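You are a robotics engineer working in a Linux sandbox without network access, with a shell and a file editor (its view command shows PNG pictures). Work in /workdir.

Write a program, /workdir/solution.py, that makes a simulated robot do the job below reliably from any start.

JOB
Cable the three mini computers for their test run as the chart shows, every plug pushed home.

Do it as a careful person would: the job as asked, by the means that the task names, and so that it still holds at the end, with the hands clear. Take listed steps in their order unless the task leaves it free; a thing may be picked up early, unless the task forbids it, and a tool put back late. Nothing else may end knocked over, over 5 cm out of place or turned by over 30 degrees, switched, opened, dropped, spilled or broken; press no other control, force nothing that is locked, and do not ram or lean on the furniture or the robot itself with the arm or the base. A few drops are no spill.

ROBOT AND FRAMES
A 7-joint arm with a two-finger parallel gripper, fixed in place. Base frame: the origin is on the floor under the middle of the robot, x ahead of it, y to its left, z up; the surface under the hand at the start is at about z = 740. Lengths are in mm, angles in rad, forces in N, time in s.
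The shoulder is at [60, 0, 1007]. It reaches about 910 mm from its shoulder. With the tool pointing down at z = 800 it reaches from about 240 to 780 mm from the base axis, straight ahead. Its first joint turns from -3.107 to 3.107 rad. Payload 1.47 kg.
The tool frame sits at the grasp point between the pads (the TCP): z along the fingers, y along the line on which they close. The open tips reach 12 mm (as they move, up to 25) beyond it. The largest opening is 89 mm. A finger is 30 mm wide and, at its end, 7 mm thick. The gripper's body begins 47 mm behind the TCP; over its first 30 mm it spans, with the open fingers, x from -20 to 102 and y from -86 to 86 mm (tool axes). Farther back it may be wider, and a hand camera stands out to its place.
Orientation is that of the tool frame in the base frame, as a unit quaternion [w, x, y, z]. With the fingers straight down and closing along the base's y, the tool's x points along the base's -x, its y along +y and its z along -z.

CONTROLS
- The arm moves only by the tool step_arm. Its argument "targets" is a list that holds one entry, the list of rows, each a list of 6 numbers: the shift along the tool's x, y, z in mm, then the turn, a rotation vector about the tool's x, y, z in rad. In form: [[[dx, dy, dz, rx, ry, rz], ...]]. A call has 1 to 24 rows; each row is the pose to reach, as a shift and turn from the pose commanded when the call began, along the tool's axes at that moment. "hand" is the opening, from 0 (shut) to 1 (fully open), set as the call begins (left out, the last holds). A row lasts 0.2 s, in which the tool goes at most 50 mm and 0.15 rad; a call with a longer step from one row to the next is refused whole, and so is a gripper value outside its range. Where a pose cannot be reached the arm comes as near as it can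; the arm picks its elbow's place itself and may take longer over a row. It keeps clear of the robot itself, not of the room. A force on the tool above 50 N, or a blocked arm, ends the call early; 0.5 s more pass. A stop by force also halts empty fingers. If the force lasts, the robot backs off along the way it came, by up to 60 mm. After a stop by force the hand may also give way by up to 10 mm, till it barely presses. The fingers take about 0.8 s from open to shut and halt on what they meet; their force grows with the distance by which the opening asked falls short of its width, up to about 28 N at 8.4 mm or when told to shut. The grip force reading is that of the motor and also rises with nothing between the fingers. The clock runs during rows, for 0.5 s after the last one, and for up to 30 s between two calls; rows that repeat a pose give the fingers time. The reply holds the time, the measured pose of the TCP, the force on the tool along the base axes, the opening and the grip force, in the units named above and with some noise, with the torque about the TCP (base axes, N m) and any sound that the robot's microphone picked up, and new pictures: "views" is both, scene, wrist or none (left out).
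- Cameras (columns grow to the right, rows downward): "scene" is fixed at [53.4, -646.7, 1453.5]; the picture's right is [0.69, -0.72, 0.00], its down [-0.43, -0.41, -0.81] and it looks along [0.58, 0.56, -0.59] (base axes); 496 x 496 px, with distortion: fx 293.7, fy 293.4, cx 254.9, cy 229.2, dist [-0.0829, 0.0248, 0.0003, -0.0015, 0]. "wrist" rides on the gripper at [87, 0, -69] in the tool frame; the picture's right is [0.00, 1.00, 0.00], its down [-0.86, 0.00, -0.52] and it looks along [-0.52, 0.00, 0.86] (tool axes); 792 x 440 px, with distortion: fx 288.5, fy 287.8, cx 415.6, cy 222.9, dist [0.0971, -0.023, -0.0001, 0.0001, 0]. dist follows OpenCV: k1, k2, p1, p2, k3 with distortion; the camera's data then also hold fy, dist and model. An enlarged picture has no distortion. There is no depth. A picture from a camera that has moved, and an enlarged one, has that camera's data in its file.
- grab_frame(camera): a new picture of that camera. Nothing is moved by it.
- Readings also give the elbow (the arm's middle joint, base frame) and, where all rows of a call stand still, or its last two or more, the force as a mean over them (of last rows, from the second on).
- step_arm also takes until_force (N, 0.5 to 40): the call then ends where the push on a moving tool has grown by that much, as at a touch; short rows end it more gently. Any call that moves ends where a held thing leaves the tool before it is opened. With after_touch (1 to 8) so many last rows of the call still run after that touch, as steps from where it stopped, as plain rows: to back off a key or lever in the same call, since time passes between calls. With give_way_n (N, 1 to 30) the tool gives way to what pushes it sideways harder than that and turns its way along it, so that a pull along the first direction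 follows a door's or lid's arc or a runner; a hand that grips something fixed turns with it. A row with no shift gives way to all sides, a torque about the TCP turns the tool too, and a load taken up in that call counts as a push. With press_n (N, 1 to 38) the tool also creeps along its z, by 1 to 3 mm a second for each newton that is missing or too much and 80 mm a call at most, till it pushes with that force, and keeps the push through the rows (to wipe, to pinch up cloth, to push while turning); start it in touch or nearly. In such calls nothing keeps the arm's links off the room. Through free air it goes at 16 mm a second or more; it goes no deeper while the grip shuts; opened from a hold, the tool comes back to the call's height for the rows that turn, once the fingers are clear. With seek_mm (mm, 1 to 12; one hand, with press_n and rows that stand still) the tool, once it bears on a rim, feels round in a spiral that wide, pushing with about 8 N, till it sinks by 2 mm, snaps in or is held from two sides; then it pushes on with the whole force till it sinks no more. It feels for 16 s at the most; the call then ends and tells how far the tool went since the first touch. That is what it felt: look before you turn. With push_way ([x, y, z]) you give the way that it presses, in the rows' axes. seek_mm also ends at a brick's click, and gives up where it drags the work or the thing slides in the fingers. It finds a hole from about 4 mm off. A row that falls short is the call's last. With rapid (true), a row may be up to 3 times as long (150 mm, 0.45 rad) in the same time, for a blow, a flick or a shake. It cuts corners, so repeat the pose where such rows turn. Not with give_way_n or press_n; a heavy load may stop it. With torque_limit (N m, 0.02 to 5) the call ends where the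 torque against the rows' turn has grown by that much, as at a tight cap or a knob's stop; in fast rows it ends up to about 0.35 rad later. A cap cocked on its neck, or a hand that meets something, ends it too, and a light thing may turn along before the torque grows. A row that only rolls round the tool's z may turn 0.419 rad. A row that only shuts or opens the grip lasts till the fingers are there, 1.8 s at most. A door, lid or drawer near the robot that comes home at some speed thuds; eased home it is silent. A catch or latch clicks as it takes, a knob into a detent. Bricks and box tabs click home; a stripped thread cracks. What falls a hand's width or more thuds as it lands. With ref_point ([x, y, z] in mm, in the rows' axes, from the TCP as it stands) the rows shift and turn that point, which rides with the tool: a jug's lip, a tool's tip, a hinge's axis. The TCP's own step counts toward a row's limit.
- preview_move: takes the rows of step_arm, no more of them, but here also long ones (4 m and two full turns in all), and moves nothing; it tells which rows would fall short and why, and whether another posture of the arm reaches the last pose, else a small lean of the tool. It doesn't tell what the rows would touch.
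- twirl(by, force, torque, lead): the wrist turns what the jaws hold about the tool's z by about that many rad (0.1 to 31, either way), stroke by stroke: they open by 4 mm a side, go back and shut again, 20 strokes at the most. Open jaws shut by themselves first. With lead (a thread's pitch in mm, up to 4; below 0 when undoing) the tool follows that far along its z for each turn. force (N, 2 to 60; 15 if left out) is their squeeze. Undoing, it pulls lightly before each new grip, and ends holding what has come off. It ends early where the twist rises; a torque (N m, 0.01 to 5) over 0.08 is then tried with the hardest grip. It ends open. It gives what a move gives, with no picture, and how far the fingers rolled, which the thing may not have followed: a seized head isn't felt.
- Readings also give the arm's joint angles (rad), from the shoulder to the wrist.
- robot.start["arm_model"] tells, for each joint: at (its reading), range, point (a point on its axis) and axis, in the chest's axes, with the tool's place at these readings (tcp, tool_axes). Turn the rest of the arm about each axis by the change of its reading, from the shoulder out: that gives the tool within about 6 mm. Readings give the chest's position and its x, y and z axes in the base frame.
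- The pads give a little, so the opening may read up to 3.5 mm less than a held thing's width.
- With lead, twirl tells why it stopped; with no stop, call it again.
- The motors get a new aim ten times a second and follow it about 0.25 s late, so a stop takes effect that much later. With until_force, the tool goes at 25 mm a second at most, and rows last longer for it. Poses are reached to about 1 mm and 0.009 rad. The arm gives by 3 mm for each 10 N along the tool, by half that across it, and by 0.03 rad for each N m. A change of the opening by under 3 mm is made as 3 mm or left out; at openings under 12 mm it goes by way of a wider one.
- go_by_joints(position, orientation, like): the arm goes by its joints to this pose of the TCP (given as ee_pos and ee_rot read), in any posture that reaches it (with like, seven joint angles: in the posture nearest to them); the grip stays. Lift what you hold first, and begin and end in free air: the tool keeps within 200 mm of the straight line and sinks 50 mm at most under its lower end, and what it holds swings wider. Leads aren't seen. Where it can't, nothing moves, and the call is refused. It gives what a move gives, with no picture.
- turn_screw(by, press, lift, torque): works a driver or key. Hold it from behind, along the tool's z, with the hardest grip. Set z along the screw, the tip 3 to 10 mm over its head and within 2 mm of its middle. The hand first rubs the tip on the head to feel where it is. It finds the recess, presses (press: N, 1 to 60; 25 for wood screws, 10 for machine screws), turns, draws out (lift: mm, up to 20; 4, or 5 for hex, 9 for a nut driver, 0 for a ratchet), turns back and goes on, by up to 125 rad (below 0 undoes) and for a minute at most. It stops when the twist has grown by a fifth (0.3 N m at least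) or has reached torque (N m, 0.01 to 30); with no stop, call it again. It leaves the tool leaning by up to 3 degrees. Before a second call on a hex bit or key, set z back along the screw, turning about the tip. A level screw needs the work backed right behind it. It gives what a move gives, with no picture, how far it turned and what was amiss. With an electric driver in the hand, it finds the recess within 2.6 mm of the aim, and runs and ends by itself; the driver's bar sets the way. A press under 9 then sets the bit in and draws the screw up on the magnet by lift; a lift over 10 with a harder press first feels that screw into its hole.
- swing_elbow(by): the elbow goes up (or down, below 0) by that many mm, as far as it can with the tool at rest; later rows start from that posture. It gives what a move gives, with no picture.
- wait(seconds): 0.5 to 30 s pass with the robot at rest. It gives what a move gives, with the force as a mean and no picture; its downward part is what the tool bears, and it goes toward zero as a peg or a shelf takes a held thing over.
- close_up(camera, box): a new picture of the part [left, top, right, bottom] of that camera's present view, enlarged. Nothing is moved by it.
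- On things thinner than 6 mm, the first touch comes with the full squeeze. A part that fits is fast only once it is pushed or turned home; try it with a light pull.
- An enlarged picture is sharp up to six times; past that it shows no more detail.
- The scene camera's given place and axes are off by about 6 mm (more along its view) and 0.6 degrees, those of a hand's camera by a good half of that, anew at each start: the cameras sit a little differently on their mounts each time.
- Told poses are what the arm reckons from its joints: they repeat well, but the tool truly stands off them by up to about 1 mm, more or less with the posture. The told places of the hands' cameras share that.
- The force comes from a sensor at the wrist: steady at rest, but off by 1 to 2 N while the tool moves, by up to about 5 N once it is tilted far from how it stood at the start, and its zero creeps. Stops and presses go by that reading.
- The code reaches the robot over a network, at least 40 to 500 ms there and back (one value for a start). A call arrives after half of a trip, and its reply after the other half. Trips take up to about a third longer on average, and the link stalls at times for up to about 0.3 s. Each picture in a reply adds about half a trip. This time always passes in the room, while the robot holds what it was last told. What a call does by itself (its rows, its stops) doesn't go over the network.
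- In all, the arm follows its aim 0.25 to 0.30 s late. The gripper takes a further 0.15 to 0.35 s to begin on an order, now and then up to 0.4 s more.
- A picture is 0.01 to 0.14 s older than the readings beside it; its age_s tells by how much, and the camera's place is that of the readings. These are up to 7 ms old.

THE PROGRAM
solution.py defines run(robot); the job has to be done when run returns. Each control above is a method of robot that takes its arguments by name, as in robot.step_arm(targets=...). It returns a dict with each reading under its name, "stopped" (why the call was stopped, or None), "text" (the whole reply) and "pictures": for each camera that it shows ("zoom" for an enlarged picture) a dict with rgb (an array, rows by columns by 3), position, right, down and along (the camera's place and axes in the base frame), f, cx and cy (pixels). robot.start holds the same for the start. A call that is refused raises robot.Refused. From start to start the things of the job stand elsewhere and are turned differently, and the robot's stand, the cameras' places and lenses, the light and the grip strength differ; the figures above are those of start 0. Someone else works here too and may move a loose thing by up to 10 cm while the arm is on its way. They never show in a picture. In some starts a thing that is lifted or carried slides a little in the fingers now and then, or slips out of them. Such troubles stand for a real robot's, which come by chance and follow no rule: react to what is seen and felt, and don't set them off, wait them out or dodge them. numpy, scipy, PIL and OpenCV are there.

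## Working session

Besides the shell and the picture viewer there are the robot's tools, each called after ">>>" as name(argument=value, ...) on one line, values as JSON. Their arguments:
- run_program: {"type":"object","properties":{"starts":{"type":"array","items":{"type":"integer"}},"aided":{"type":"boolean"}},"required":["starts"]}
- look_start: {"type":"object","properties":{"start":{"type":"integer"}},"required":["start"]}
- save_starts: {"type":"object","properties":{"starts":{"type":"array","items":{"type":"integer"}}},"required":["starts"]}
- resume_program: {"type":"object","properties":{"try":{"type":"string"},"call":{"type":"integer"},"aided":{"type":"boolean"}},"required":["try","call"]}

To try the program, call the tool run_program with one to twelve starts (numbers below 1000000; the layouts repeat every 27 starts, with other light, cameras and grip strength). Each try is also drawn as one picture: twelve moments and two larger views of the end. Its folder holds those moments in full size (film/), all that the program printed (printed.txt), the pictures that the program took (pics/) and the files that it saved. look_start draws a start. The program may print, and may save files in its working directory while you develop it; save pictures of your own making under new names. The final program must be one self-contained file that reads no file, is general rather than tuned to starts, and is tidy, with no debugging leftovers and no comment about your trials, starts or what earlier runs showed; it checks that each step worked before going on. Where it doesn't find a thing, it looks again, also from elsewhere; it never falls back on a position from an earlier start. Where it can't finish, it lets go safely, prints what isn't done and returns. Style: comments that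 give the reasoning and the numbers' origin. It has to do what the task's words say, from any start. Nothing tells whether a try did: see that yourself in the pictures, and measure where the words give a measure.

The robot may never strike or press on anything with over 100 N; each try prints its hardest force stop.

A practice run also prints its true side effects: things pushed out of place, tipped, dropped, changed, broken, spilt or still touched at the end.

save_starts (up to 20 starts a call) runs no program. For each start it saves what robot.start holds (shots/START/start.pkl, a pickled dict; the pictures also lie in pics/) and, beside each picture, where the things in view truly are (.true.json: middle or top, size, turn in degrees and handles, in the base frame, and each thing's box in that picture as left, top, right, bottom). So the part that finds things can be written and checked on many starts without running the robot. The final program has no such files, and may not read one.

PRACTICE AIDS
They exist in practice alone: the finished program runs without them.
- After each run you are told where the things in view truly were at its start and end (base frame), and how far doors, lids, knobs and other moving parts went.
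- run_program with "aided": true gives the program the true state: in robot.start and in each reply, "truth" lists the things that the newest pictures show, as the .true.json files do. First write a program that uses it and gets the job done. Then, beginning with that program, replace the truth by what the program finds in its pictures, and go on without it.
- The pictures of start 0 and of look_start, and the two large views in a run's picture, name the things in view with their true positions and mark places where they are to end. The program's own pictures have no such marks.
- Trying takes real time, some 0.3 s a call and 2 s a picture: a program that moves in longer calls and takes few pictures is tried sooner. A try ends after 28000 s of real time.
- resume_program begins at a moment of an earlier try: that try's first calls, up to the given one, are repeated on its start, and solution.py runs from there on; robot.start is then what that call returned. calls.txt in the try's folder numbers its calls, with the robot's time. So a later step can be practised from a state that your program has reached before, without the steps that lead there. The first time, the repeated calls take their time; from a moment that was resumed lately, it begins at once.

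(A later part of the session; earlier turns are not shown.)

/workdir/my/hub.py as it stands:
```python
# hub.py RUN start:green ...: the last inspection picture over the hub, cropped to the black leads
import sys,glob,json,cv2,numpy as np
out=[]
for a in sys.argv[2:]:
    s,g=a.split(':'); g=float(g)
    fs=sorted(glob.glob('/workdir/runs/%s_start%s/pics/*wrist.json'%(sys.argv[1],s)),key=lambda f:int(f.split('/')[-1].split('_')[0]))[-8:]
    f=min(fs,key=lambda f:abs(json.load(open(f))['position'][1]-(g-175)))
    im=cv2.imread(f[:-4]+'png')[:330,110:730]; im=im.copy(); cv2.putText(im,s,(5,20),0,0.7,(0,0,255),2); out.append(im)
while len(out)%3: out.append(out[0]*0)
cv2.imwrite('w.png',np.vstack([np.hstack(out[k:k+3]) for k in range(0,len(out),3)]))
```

>>> run_program(starts=[110,111,113,114,115,116,117,118,120,121])

```text
start 110: the program ran to its end; ended at 1435 s after 500 calls; force stops 0; side effects: none; picture: runs/039_start110/film.png
truly, at the start (base frame, mm): yellow video lead middle [377.0, 252.0, 743.0]; yellow video plug middle [497.0, 298.0, 746.0], turned -79.0 degrees; yellow video plug middle [506.0, 256.0, 746.0], turned -79.0 degrees; red network lead middle [441.0, 181.0, 743.0]; red network plug middle [562.0, 193.0, 746.0], turned -95.0 degrees; red network plug middle [558.0, 151.0, 746.0], turned -95.0 degrees; green network lead middle [456.0, -2.0, 743.0]; green network plug middle [565.0, 50.0, 746.0], turned -75.0 degrees; green network plug middle [576.0, 9.0, 746.0], turned -75.0 degrees; blue network lead middle [466.0, -111.0, 743.0]; blue network plug middle [585.0, -90.0, 746.0], turned -90.0 degrees; blue network plug middle [585.0, -132.0, 746.0], turned -90.0 degrees; black power lead middle [422.0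, -226.0, 744.0]; black power plug middle [532.0, -170.0, 746.0], turned -71.0 degrees; black power plug middle [535.0, -211.0, 746.0], turned -69.0 degrees; black power lead middle [401.0, -286.0, 744.0]
truly, at the end (base frame, mm): yellow video lead middle [540.0, 91.0, 779.0]; yellow video plug middle [615.0, 275.0, 788.0], turned -89.0 degrees; yellow video plug middle [615.0, -91.0, 788.0], turned -91.0 degrees; red network lead middle [507.0, 129.0, 761.0]; red network plug middle [617.0, 198.0, 788.0], turned -91.0 degrees; red network plug middle [617.0, 71.0, 788.0], turned -90.0 degrees; green network lead middle [514.0, 53.0, 765.0]; green network plug middle [617.0, 162.0, 788.0], turned -89.0 degrees; green network plug middle [617.0, -55.0, 788.0], turned -91.0 degrees; blue network lead middle [536.0, -28.0, 773.0]; blue network plug middle [617.0, 126.0, 788.0], turned -89.0 degrees; blue network plug middle [617.0, -182.0, 788.0], turned -91.0 degrees; black power lead middle [536.0, -155.0, 775.0]; black power plug middle [615.0, -1.0, 788.0], turned -89.0 degrees; black power plug middle [615.0, -313.0, 788.0], turned -92.0 degrees; black power lead middle [514.0, -238.0, 766.0]

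start 111: the program ran to its end; ended at 1240 s after 482 calls; force stops 0; side effects: none; picture: runs/039_start111/film.png
truly, at the start (base frame, mm): yellow video lead middle [368.0, 199.0, 743.0]; yellow video plug middle [493.0, 231.0, 746.0], turned -85.0 degrees; yellow video plug middle [497.0, 189.0, 746.0], turned -85.0 degrees; red network lead middle [447.0, 56.0, 743.0]; red network plug middle [562.0, 94.0, 746.0], turned -82.0 degrees; red network plug middle [568.0, 53.0, 746.0], turned -82.0 degrees; green network lead middle [447.0, -28.0, 743.0]; green network plug middle [564.0, 6.0, 746.0], turned -84.0 degrees; green network plug middle [568.0, -35.0, 746.0], turned -84.0 degrees; blue network lead middle [432.0, -134.0, 743.0]; blue network plug middle [551.0, -112.0, 746.0], turned -90.0 degrees; blue network plug middle [551.0, -154.0, 746.0], turned -90.0 degrees; black power lead middle [444.0, -276.0, 743.0]; black power plug middle [551.0, -239.0, 746.0], turned -68.0 degrees; black power plug middle [567.0, -278.0, 746.0], turned -68.0 degrees; black power lead middle [355.0, -322.0, 743.0]
truly, at the end (base frame, mm): yellow video lead middle [540.0, 41.0, 779.0]; yellow video plug middle [615.0, 225.0, 788.0], turned -89.0 degrees; yellow video plug middle [615.0, -141.0, 788.0], turned -91.0 degrees; red network lead middle [505.0, 79.0, 763.0]; red network plug middle [617.0, 148.0, 788.0], turned -89.0 degrees; red network plug middle [617.0, 21.0, 788.0], turned -90.0 degrees; green network lead middle [514.0, 3.0, 765.0]; green network plug middle [617.0, 112.0, 788.0], turned -90.0 degrees; green network plug middle [617.0, -105.0, 788.0], turned -91.0 degrees; blue network lead middle [536.0, -78.0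, 774.0]; blue network plug middle [617.0, 76.0, 788.0], turned -89.0 degrees; blue network plug middle [617.0, -232.0, 788.0], turned -91.0 degrees; black power lead middle [536.0, -205.0, 775.0]; black power plug middle [615.0, -51.0, 788.0], turned -89.0 degrees; black power plug middle [615.0, -363.0, 788.0], turned -91.0 degrees; black power lead middle [514.0, -288.0, 771.0]

start 113: the program ran to its end; ended at 1323 s after 513 calls; force stops 0; side effects: none; picture: runs/039_start113/film.png
truly, at the start (base frame, mm): yellow video lead middle [346.0, 316.0, 743.0]; yellow video plug middle [472.0, 289.0, 746.0], turned -111.0 degrees; yellow video plug middle [457.0, 250.0, 746.0], turned -111.0 degrees; red network lead middle [380.0, 119.0, 744.0]; red network plug middle [481.0, 190.0, 746.0], turned -66.0 degrees; red network plug middle [495.0, 151.0, 747.0], turned -62.0 degrees; green network lead middle [438.0, 81.0, 744.0]; green network plug middle [559.0, 70.0, 746.0], turned -106.0 degrees; green network plug middle [548.0, 29.0, 746.0], turned -105.0 degrees; blue network lead middle [364.0, -18.0, 743.0]; blue network plug middle [477.0, 27.0, 746.0], turned -78.0 degrees; blue network plug middle [485.0, -14.0, 746.0], turned -78.0 degrees; black power lead middle [408.0, -116.0, 743.0]; black power plug middle [523.0, -85.0, 746.0], turned -85.0 degrees; black power plug middle [527.0, -127.0, 746.0], turned -85.0 degrees; black power lead middle [436.0, -198.0, 743.0]
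truly, at the end (base frame, mm): yellow video lead middle [540.0, 141.0, 780.0]; yellow video plug middle [615.0, 325.0, 788.0], turned -90.0 degrees; yellow video plug middle [615.0, -41.0, 788.0], turned -90.0 degrees; red network lead middle [514.0, 181.0, 766.0]; red network plug middle [617.0, 248.0, 788.0], turned -89.0 degrees; red network plug middle [617.0, 121.0, 788.0], turned -91.0 degrees; green network lead middle [513.0, 107.0, 767.0]; green network plug middle [617.0, 212.0, 788.0], turned -89.0 degrees; green network plug middle [617.0, -5.0, 788.0], turned -91.0 degrees; blue network lead middle [535.0, 22.0, 775.0]; blue network plug middle [617.0, 176.0, 788.0], turned -89.0 degrees; blue network plug middle [617.0, -132.0, 788.0], turned -91.0 degrees; black power lead middle [537.0, -107.0, 772.0]; black power plug middle [615.0, 49.0, 788.0], turned -89.0 degrees; black power plug middle [615.0, -263.0, 788.0], turned -91.0 degrees; black power lead middle [507.0, -282.0, 765.0]

start 114: the program ran to its end; ended at 1199 s after 474 calls; force stops 0; side effects: none; picture: runs/039_start114/film.png
truly, at the start (base frame, mm): yellow video lead middle [433.0, 404.0, 743.0]; yellow video plug middle [562.0, 398.0, 746.0], turned -102.0 degrees; yellow video plug middle [553.0, 357.0, 746.0], turned -102.0 degrees; red network lead middle [360.0, 262.0, 743.0]; red network plug middle [481.0, 263.0, 746.0], turned -100.0 degrees; red network plug middle [474.0, 221.0, 746.0], turned -100.0 degrees; green network lead middle [430.0, 145.0, 743.0]; green network plug middle [551.0, 151.0, 746.0], turned -97.0 degrees; green network plug middle [546.0, 110.0, 746.0], turned -97.0 degrees; blue network lead middle [382.0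, 26.0, 743.0]; blue network plug middle [495.0, 70.0, 746.0], turned -79.0 degrees; blue network plug middle [503.0, 29.0, 746.0], turned -79.0 degrees; black power lead middle [384.0, -70.0, 743.0]; black power plug middle [510.0, -49.0, 746.0], turned -84.0 degrees; black power plug middle [493.0, -95.0, 746.0], turned -87.0 degrees; black power lead middle [364.0, -128.0, 744.0]
truly, at the end (base frame, mm): yellow video lead middle [540.0, 191.0, 780.0]; yellow video plug middle [615.0, 375.0, 788.0], turned -89.0 degrees; yellow video plug middle [615.0, 8.0, 788.0], turned -91.0 degrees; red network lead middle [504.0, 230.0, 764.0]; red network plug middle [617.0, 298.0, 788.0], turned -89.0 degrees; red network plug middle [617.0, 171.0, 788.0], turned -91.0 degrees; green network lead middle [514.0, 153.0, 766.0]; green network plug middle [617.0, 262.0, 788.0], turned -89.0 degrees; green network plug middle [617.0, 44.0, 788.0], turned -91.0 degrees; blue network lead middle [536.0, 72.0, 774.0]; blue network plug middle [617.0, -82.0, 787.0], turned -90.0 degrees; black power lead middle [535.0, -57.0, 778.0]; black power plug middle [615.0, 99.0, 788.0], turned -89.0 degrees; black power plug middle [615.0, -213.0, 788.0], turned -91.0 degrees; black power lead middle [514.0, -138.0, 770.0]; black power plug middle [615.0, -28.0, 788.0], turned -89.0 degrees

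start 115: the program ran to its end; ended at 1220 s after 494 calls; force stops 0; side effects: none; picture: runs/039_start115/film.png
truly, at the start (base frame, mm): yellow video lead middle [356.0, 236.0, 743.0]; yellow video plug middle [474.0, 288.0, 746.0], turned -75.0 degrees; yellow video plug middle [484.0, 247.0, 746.0], turned -75.0 degrees; red network lead middle [454.0, 167.0, 743.0]; red network plug middle [561.0, 223.0, 746.0], turned -72.0 degrees; red network plug middle [574.0, 183.0, 746.0], turned -72.0 degrees; green network lead middle [462.0, 47.0, 743.0]; green network plug middle [569.0, 102.0, 746.0], turned -71.0 degrees; green network plug middle [583.0, 62.0, 746.0], turned -72.0 degrees; blue network lead middle [423.0, -30.0, 743.0]; blue network plug middle [538.0, 11.0, 746.0], turned -78.0 degrees; blue network plug middle [543.0, -30.0, 746.0], turned -83.0 degrees; black power lead middle [347.0, -100.0, 743.0]; black power plug middle [466.0, -93.0, 746.0], turned -97.0 degrees; black power plug middle [461.0, -135.0, 746.0], turned -97.0 degrees; black power lead middle [459.0, -190.0, 743.0]
truly, at the end (base frame, mm): yellow video lead middle [540.0, 140.0, 780.0]; yellow video plug middle [615.0, 324.0, 788.0], turned -89.0 degrees; yellow video plug middle [615.0, -42.0, 788.0], turned -91.0 degrees; red network lead middle [504.0, 184.0, 764.0]; red network plug middle [617.0, 248.0, 788.0], turned -89.0 degrees; red network plug middle [617.0, 121.0, 788.0], turned -90.0 degrees; green network lead middle [514.0, 103.0, 766.0]; green network plug middle [617.0, 212.0, 788.0], turned -89.0 degrees; green network plug middle [617.0, -6.0, 788.0], turned -91.0 degrees; blue network lead middle [536.0, 22.0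, 776.0]; blue network plug middle [617.0, 176.0, 788.0], turned -89.0 degrees; blue network plug middle [617.0, -133.0, 788.0], turned -91.0 degrees; black power lead middle [536.0, -107.0, 777.0]; black power plug middle [615.0, 49.0, 788.0], turned -89.0 degrees; black power plug middle [615.0, -264.0, 788.0], turned -91.0 degrees; black power lead middle [515.0, -188.0, 766.0]

start 116: the program ran to its end; ended at 1630 s after 581 calls; force stops 0; side effects: none; picture: runs/039_start116/film.png
truly, at the start (base frame, mm): yellow video lead middle [496.0, 338.0, 744.0]; yellow video plug middle [615.0, 389.0, 746.0], turned -75.0 degrees; yellow video plug middle [622.0, 351.0, 746.0], turned -79.0 degrees; red network lead middle [492.0, 269.0, 744.0]; red network plug middle [609.0, 255.0, 746.0], turned -107.0 degrees; red network plug middle [603.0, 216.0, 746.0], turned -106.0 degrees; green network lead middle [498.0, 57.0, 743.0]; green network plug middle [598.0, 126.0, 746.0], turned -65.0 degrees; green network plug middle [615.0, 88.0, 746.0], turned -65.0 degrees; blue network lead middle [479.0, -34.0, 743.0]; blue network plug middle [592.0, 11.0, 746.0], turned -78.0 degrees; blue network plug middle [600.0, -30.0, 746.0], turned -78.0 degrees; black power lead middle [510.0, -172.0, 743.0]; black power plug middle [602.0, -96.0, 746.0], turned -60.0 degrees; black power plug middle [623.0, -132.0, 746.0], turned -60.0 degrees; black power lead middle [496.0, -254.0, 743.0]
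truly, at the end (base frame, mm): yellow video lead middle [590.0, 189.0, 779.0]; yellow video plug middle [664.0, 374.0, 788.0], turned -88.0 degrees; yellow video plug middle [665.0, 8.0, 788.0], turned -90.0 degrees; red network lead middle [554.0, 236.0, 764.0]; red network plug middle [666.0, 297.0, 788.0], turned -88.0 degrees; red network plug middle [667.0, 171.0, 788.0], turned -91.0 degrees; green network lead middle [564.0, 153.0, 765.0]; green network plug middle [667.0, 262.0, 788.0], turned -89.0 degrees; green network plug middle [667.0, 44.0, 788.0], turned -91.0 degrees; blue network lead middle [586.0, 72.0, 774.0]; blue network plug middle [667.0, 226.0, 788.0], turned -89.0 degrees; blue network plug middle [667.0, -82.0, 788.0], turned -91.0 degrees; black power lead middle [586.0, -56.0, 775.0]; black power plug middle [665.0, 99.0, 788.0], turned -89.0 degrees; black power plug middle [665.0, -213.0, 788.0], turned -91.0 degrees; black power lead middle [564.0, -138.0, 767.0]

start 117: the program ran to its end; ended at 1295 s after 502 calls; force stops 0; side effects: none; picture: runs/039_start117/film.png
truly, at the start (base frame, mm): yellow video lead middle [401.0, 214.0, 743.0]; yellow video plug middle [524.0, 251.0, 746.0], turned -82.0 degrees; yellow video plug middle [530.0, 210.0, 746.0], turned -82.0 degrees; red network lead middle [447.0, 59.0, 744.0]; red network plug middle [562.0, 98.0, 746.0], turned -81.0 degrees; red network plug middle [568.0, 57.0, 746.0], turned -81.0 degrees; green network lead middle [375.0, 34.0, 743.0]; green network plug middle [495.0, 16.0, 747.0], turned -108.0 degrees; green network plug middle [482.0, -24.0, 746.0], turned -108.0 degrees; blue network lead middle [388.0, -124.0, 743.0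]; blue network plug middle [508.0, -102.0, 746.0], turned -90.0 degrees; blue network plug middle [508.0, -144.0, 746.0], turned -90.0 degrees; black power lead middle [355.0, -228.0, 743.0]; black power plug middle [472.0, -204.0, 746.0], turned -88.0 degrees; black power plug middle [473.0, -246.0, 746.0], turned -88.0 degrees; black power lead middle [476.0, -302.0, 743.0]
truly, at the end (base frame, mm): yellow video lead middle [539.0, 41.0, 779.0]; yellow video plug middle [615.0, 225.0, 788.0], turned -89.0 degrees; yellow video plug middle [615.0, -141.0, 788.0], turned -91.0 degrees; red network lead middle [513.0, 95.0, 808.0]; red network plug middle [617.0, 148.0, 788.0], turned -90.0 degrees; red network plug middle [617.0, 21.0, 788.0], turned -90.0 degrees; green network lead middle [513.0, 7.0, 765.0]; green network plug middle [617.0, 112.0, 788.0], turned -89.0 degrees; green network plug middle [617.0, -105.0, 788.0], turned -91.0 degrees; blue network lead middle [536.0, -79.0, 777.0]; blue network plug middle [617.0, 76.0, 788.0], turned -90.0 degrees; blue network plug middle [617.0, -232.0, 788.0], turned -91.0 degrees; black power lead middle [535.0, -206.0, 779.0]; black power plug middle [615.0, -51.0, 788.0], turned -90.0 degrees; black power plug middle [615.0, -364.0, 788.0], turned -91.0 degrees; black power lead middle [514.0, -289.0, 768.0]

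start 118: the program ran to its end; ended at 1336 s after 539 calls; force stops 0; side effects: none; picture: runs/039_start118/film.png
truly, at the start (base frame, mm): yellow video lead middle [346.0, 251.0, 743.0]; yellow video plug middle [443.0, 336.0, 746.0], turned -58.0 degrees; yellow video plug middle [465.0, 301.0, 746.0], turned -58.0 degrees; red network lead middle [404.0, 155.0, 745.0]; red network plug middle [505.0, 221.0, 746.0], turned -65.0 degrees; red network plug middle [518.0, 190.0, 747.0], turned -64.0 degrees; green network lead middle [388.0, 117.0, 744.0]; green network plug middle [500.0, 71.0, 746.0], turned -121.0 degrees; green network plug middle [478.0, 35.0, 747.0], turned -121.0 degrees; blue network lead middle [385.0, -61.0, 743.0]; blue network plug middle [498.0, -15.0, 746.0], turned -75.0 degrees; blue network plug middle [505.0, -58.0, 746.0], turned -80.0 degrees; black power lead middle [408.0, -126.0, 743.0]; black power plug middle [525.0, -114.0, 746.0], turned -94.0 degrees; black power plug middle [525.0, -153.0, 746.0], turned -96.0 degrees; black power lead middle [273.0, -151.0, 743.0]
truly, at the end (base frame, mm): yellow video lead middle [490.0, 140.0, 785.0]; yellow video plug middle [565.0, 324.0, 788.0], turned -88.0 degrees; yellow video plug middle [565.0, -42.0, 788.0], turned -91.0 degrees; red network lead middle [476.0, 157.0, 775.0]; red network plug middle [567.0, 247.0, 788.0], turned -88.0 degrees; red network plug middle [567.0, 121.0, 788.0], turned -91.0 degrees; green network lead middle [474.0, 111.0, 769.0]; green network plug middle [567.0, 212.0, 788.0], turned -90.0 degrees; green network plug middle [567.0, -6.0, 788.0], turned -91.0 degrees; blue network lead middle [485.0, 22.0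, 779.0]; blue network plug middle [567.0, 176.0, 788.0], turned -89.0 degrees; blue network plug middle [567.0, -133.0, 788.0], turned -91.0 degrees; black power lead middle [462.0, -188.0, 771.0]; black power plug middle [565.0, -78.0, 788.0], turned -90.0 degrees; black power plug middle [565.0, -300.0, 788.0], turned -91.0 degrees; black power lead middle [488.0, -107.0, 777.0]

start 120: the program ran to its end; ended at 1355 s after 496 calls; force stops 0; side effects: none; picture: runs/039_start120/film.png
truly, at the start (base frame, mm): yellow video lead middle [340.0, 349.0, 743.0]; yellow video plug middle [469.0, 353.0, 746.0], turned -97.0 degrees; yellow video plug middle [464.0, 311.0, 746.0], turned -97.0 degrees; red network lead middle [374.0, 221.0, 743.0]; red network plug middle [494.0, 225.0, 746.0], turned -99.0 degrees; red network plug middle [488.0, 183.0, 746.0], turned -99.0 degrees; green network lead middle [297.0, 144.0, 744.0]; green network plug middle [420.0, 126.0, 746.0], turned -111.0 degrees; green network plug middle [378.0, 45.0, 748.0], turned -133.0 degrees; blue network lead middle [400.0, 75.0, 743.0]; blue network plug middle [517.0, 48.0, 746.0], turned -115.0 degrees; blue network plug middle [501.0, 9.0, 746.0], turned -113.0 degrees; black power lead middle [282.0, -3.0, 743.0]; black power plug middle [400.0, 11.0, 746.0], turned -93.0 degrees; black power plug middle [398.0, -31.0, 746.0], turned -93.0 degrees; black power lead middle [422.0, -135.0, 743.0]
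truly, at the end (base frame, mm): yellow video lead middle [490.0, 191.0, 780.0]; yellow video plug middle [565.0, 375.0, 788.0], turned -89.0 degrees; yellow video plug middle [565.0, 8.0, 788.0], turned -91.0 degrees; red network lead middle [454.0, 230.0, 764.0]; red network plug middle [567.0, 298.0, 788.0], turned -89.0 degrees; red network plug middle [567.0, 171.0, 788.0], turned -90.0 degrees; green network lead middle [463.0, 153.0, 768.0]; green network plug middle [567.0, 262.0, 788.0], turned -89.0 degrees; green network plug middle [567.0, 44.0, 788.0], turned -91.0 degrees; blue network lead middle [486.0, 72.0, 775.0]; blue network plug middle [567.0, 226.0, 788.0], turned -89.0 degrees; blue network plug middle [567.0, -82.0, 788.0], turned -91.0 degrees; black power lead middle [483.0, -61.0, 779.0]; black power plug middle [565.0, 98.0, 788.0], turned -87.0 degrees; black power plug middle [565.0, -213.0, 787.0], turned -92.0 degrees; black power lead middle [465.0, -138.0, 767.0]

start 121: the program ran to its end; ended at 1346 s after 495 calls; force stops 0; side effects: none; picture: runs/039_start121/film.png
truly, at the start (base frame, mm): yellow video lead middle [330.0, 327.0, 743.0]; yellow video plug middle [459.0, 337.0, 746.0], turned -95.0 degrees; yellow video plug middle [455.0, 295.0, 746.0], turned -95.0 degrees; red network lead middle [290.0, 107.0, 743.0]; red network plug middle [385.0, 181.0, 746.0], turned -62.0 degrees; red network plug middle [405.0, 144.0, 746.0], turned -62.0 degrees; green network lead middle [415.0, 130.0, 744.0]; green network plug middle [528.0, 164.0, 746.0], turned -80.0 degrees; green network plug middle [536.0, 123.0, 746.0], turned -80.0 degrees; blue network lead middle [315.0, -57.0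, 743.0]; blue network plug middle [431.0, -22.0, 746.0], turned -83.0 degrees; blue network plug middle [436.0, -64.0, 746.0], turned -83.0 degrees; black power lead middle [404.0, -102.0, 743.0]; black power plug middle [525.0, -112.0, 746.0], turned -126.0 degrees; black power plug middle [500.0, -146.0, 746.0], turned -126.0 degrees; black power lead middle [349.0, -221.0, 743.0]
truly, at the end (base frame, mm): yellow video lead middle [491.0, 141.0, 779.0]; yellow video plug middle [565.0, 325.0, 788.0], turned -89.0 degrees; yellow video plug middle [565.0, -42.0, 788.0], turned -91.0 degrees; red network lead middle [457.0, 186.0, 765.0]; red network plug middle [567.0, 248.0, 788.0], turned -90.0 degrees; red network plug middle [567.0, 121.0, 788.0], turned -90.0 degrees; green network lead middle [462.0, 105.0, 765.0]; green network plug middle [567.0, 212.0, 788.0], turned -89.0 degrees; green network plug middle [567.0, -6.0, 788.0], turned -90.0 degrees; blue network lead middle [486.0, 23.0, 776.0]; blue network plug middle [567.0, 176.0, 788.0], turned -89.0 degrees; blue network plug middle [567.0, -133.0, 788.0], turned -91.0 degrees; black power lead middle [487.0, -108.0, 773.0]; black power plug middle [565.0, 49.0, 788.0], turned -89.0 degrees; black power plug middle [565.0, -263.0, 788.0], turned -93.0 degrees; black power lead middle [465.0, -188.0, 766.0]
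```

```bash
cd /workdir/my; for s in 110 111 113 114 115 116 117 118 120 121; do echo "$s: $(cat /workdir/runs/039_start$s/printed.txt | head -5)"; done; python3 hub.py 039 110:-91 111:-141 113:-41 114:8 115:-42 116:8; cp w.png w1.png; python3 hub.py 039 117:-141 118:-42 120:8 121:-42
```

```text
110: 
111: 
113: 
114: 
115: 
116: 
117: 
118: 
120: 
121: 
```

View /workdir/my/w1.png

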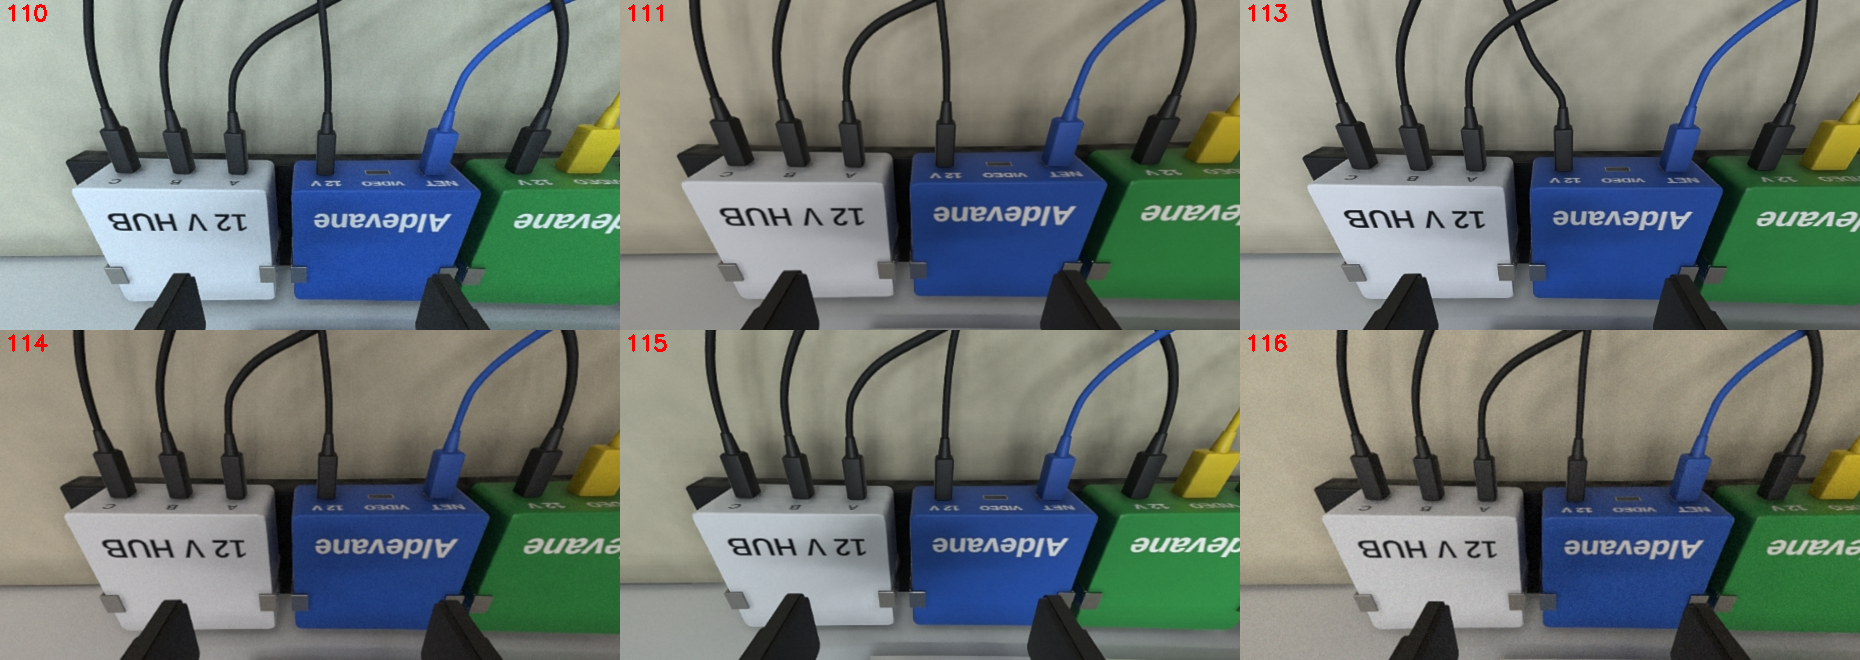

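View /workdir/my/w.png

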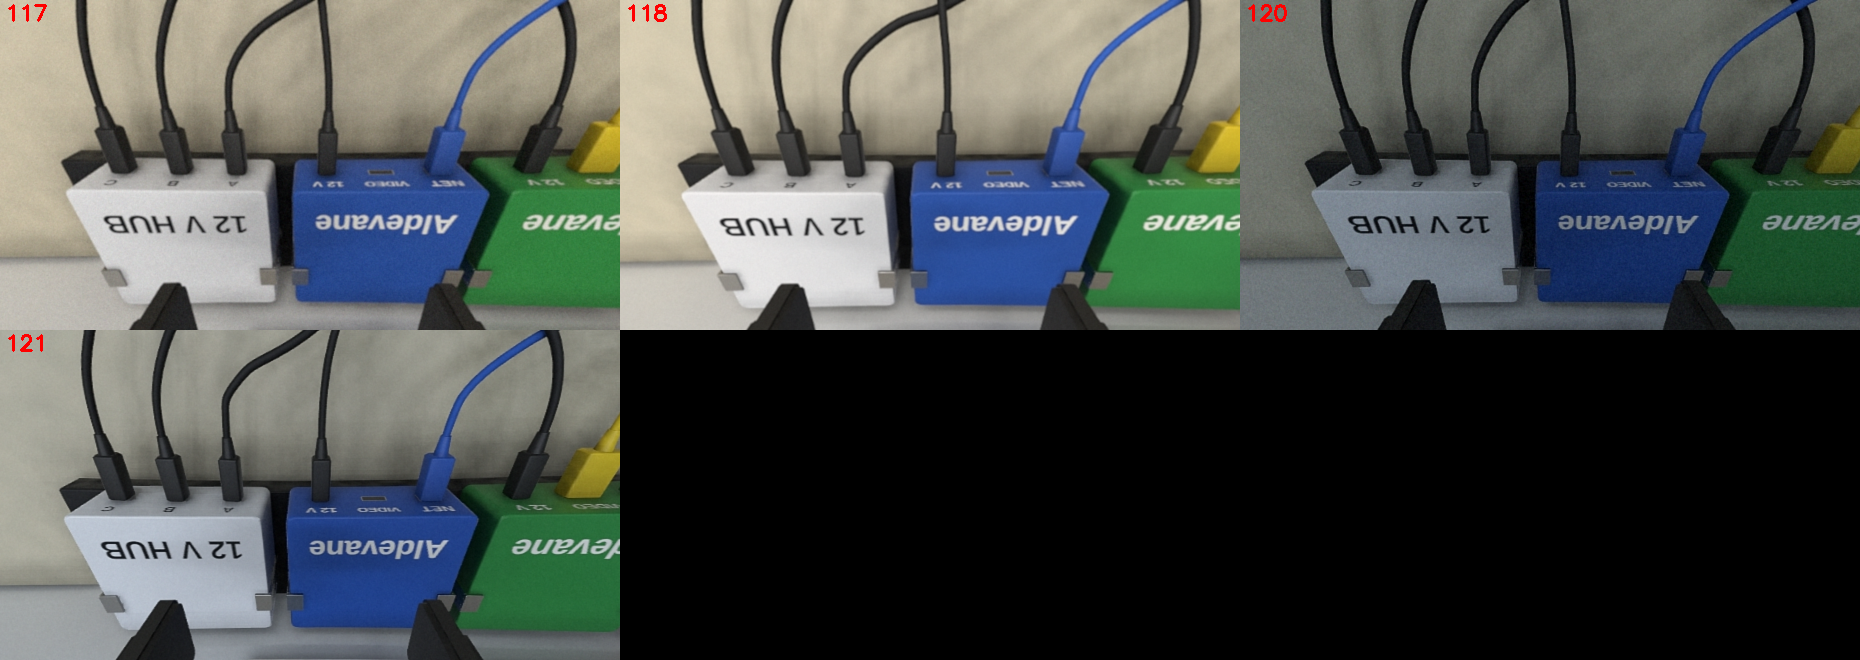

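```bash
cd /workdir/my; python3 hub.py 039 114:400 118:240 113:-41; cp w.png w1.png; ls /workdir/runs/039_start113/film | tail -5; cat picks.py | head -30; head -30 /workdir/runs/039_start116/calls.txt
```

```text
07_638s.png
08_793s.png
09_937s.png
10_1158s.png
11_1323s.png
import re,glob,sys,os
for run in sys.argv[1:]:
  for d in sorted(glob.glob('/workdir/runs/'+run+'*')):
    T=open(d+'/trace.txt').read(); print(os.path.basename(d)); seen=set(); 
    face=float(re.search(r'\[ *([\d.]+) +[-\d.]+ +78\d\.?\d*\][^>]*(?:NET|VIDEO|NETWORK \d|12V)>',T)[1])+14
    for m in re.finditer(r'^take\(<(\w+) \[ *([-\d.]+) +([-\d.]+) +([-\d.]+) *\] y(\S+) p(\S+) r(\S+) s(\S+) >, <grasp (.*?)>\) -> (None)?',T,re.M):
        c,x,y,z,yaw,p,r,s,g,no=m.groups()
        if float(s)>0 and (abs(int(yaw))>30 or int(p) or float(s)<0.7 or no or float(g[1:4])>1): print('  ',c[:4],'d%.0f'%(face-float(x)),'y%.0f'%float(y),z,'yaw',yaw,'p',p,'r',r,'s',s,g.replace('[0. 0.]','').replace('  ',' '),no or '')
1 1.3 s step_arm
2 2.9 s go_by_joints
3 5.3 s step_arm
4 8.5 s step_arm
5 11.9 s step_arm
6 15.1 s step_arm
7 17.9 s step_arm
8 22.7 s step_arm
9 26.3 s step_arm
10 29.7 s step_arm
11 32.9 s step_arm
12 36.3 s step_arm
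13 39.5 s step_arm
14 42.9 s step_arm
15 44.7 s step_arm
16 51.6 s go_by_joints
17 54.6 s step_arm
18 58.0 s step_arm
19 61.2 s step_arm
20 64.0 s step_arm
21 67.5 s step_arm
22 70.7 s step_arm
23 74.1 s step_arm
24 77.3 s step_arm
25 80.7 s step_arm
26 84.0 s step_arm
27 87.7 s step_arm
28 97.4 s step_arm
29 100.2 s step_arm
30 102.8 s step_arm
```

View /workdir/my/w1.png

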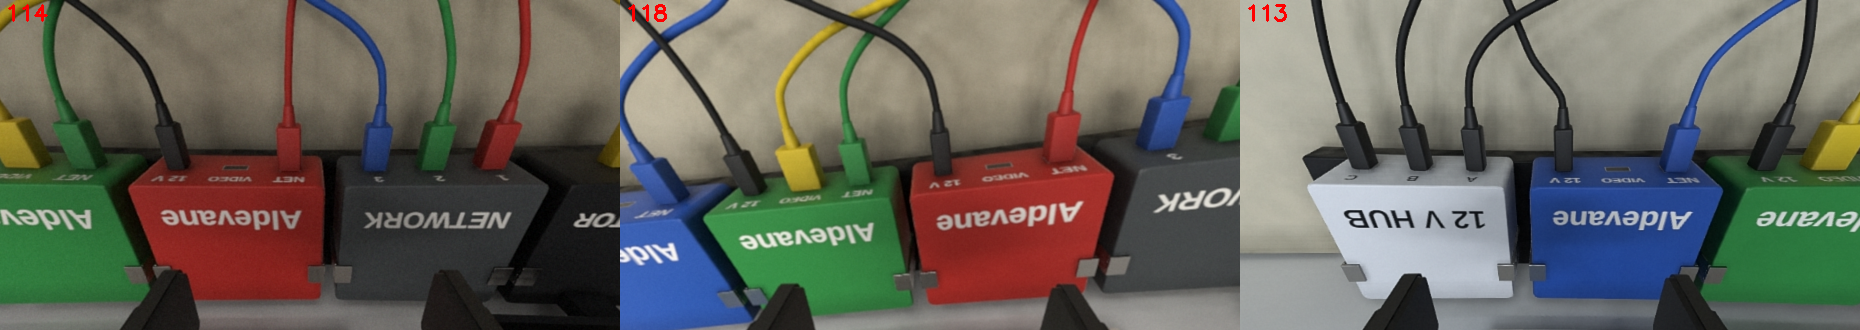

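View /workdir/runs/039_start113/film.png

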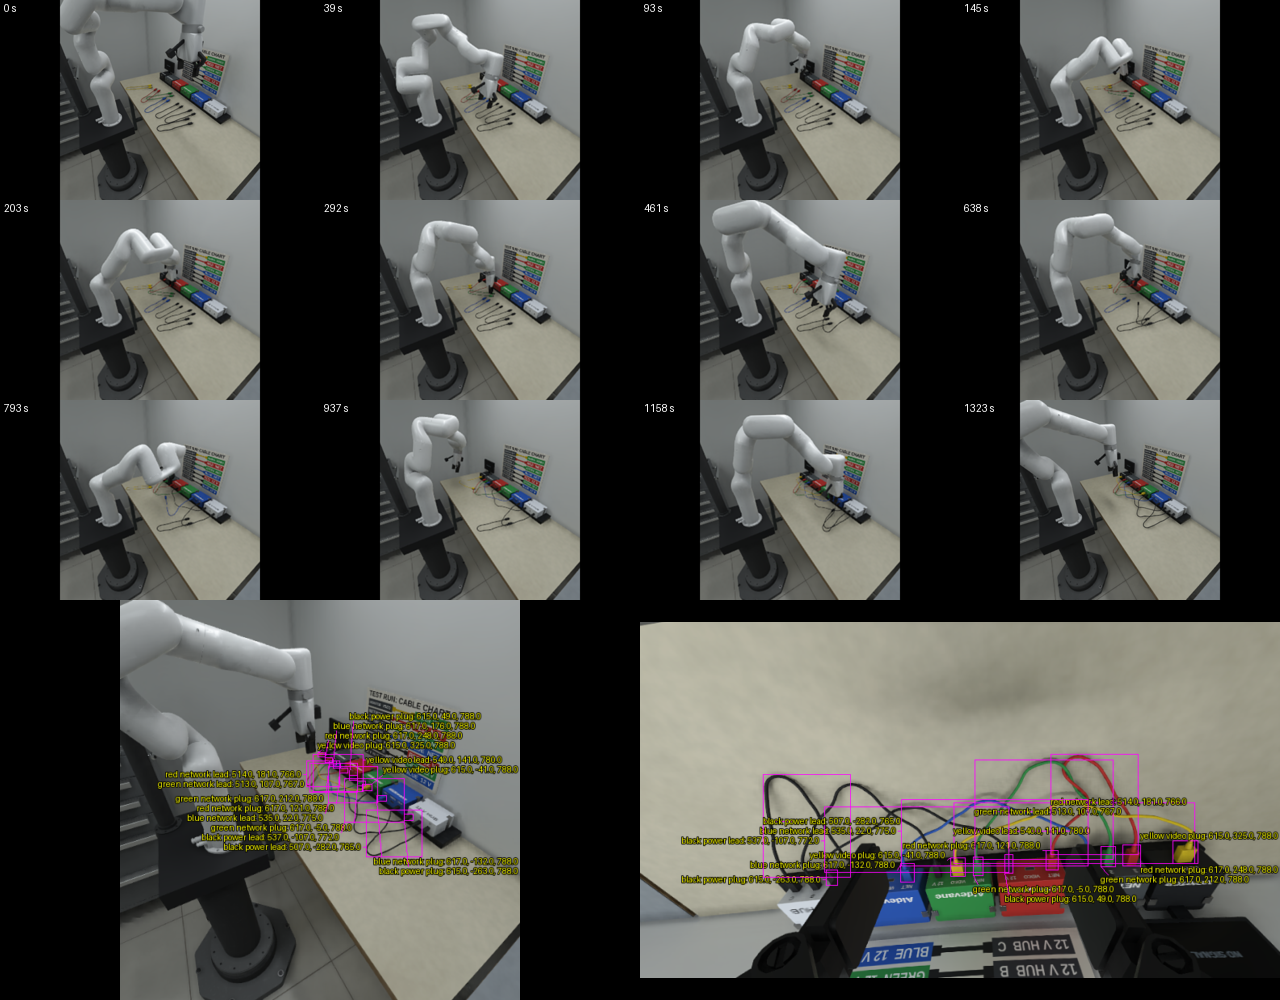

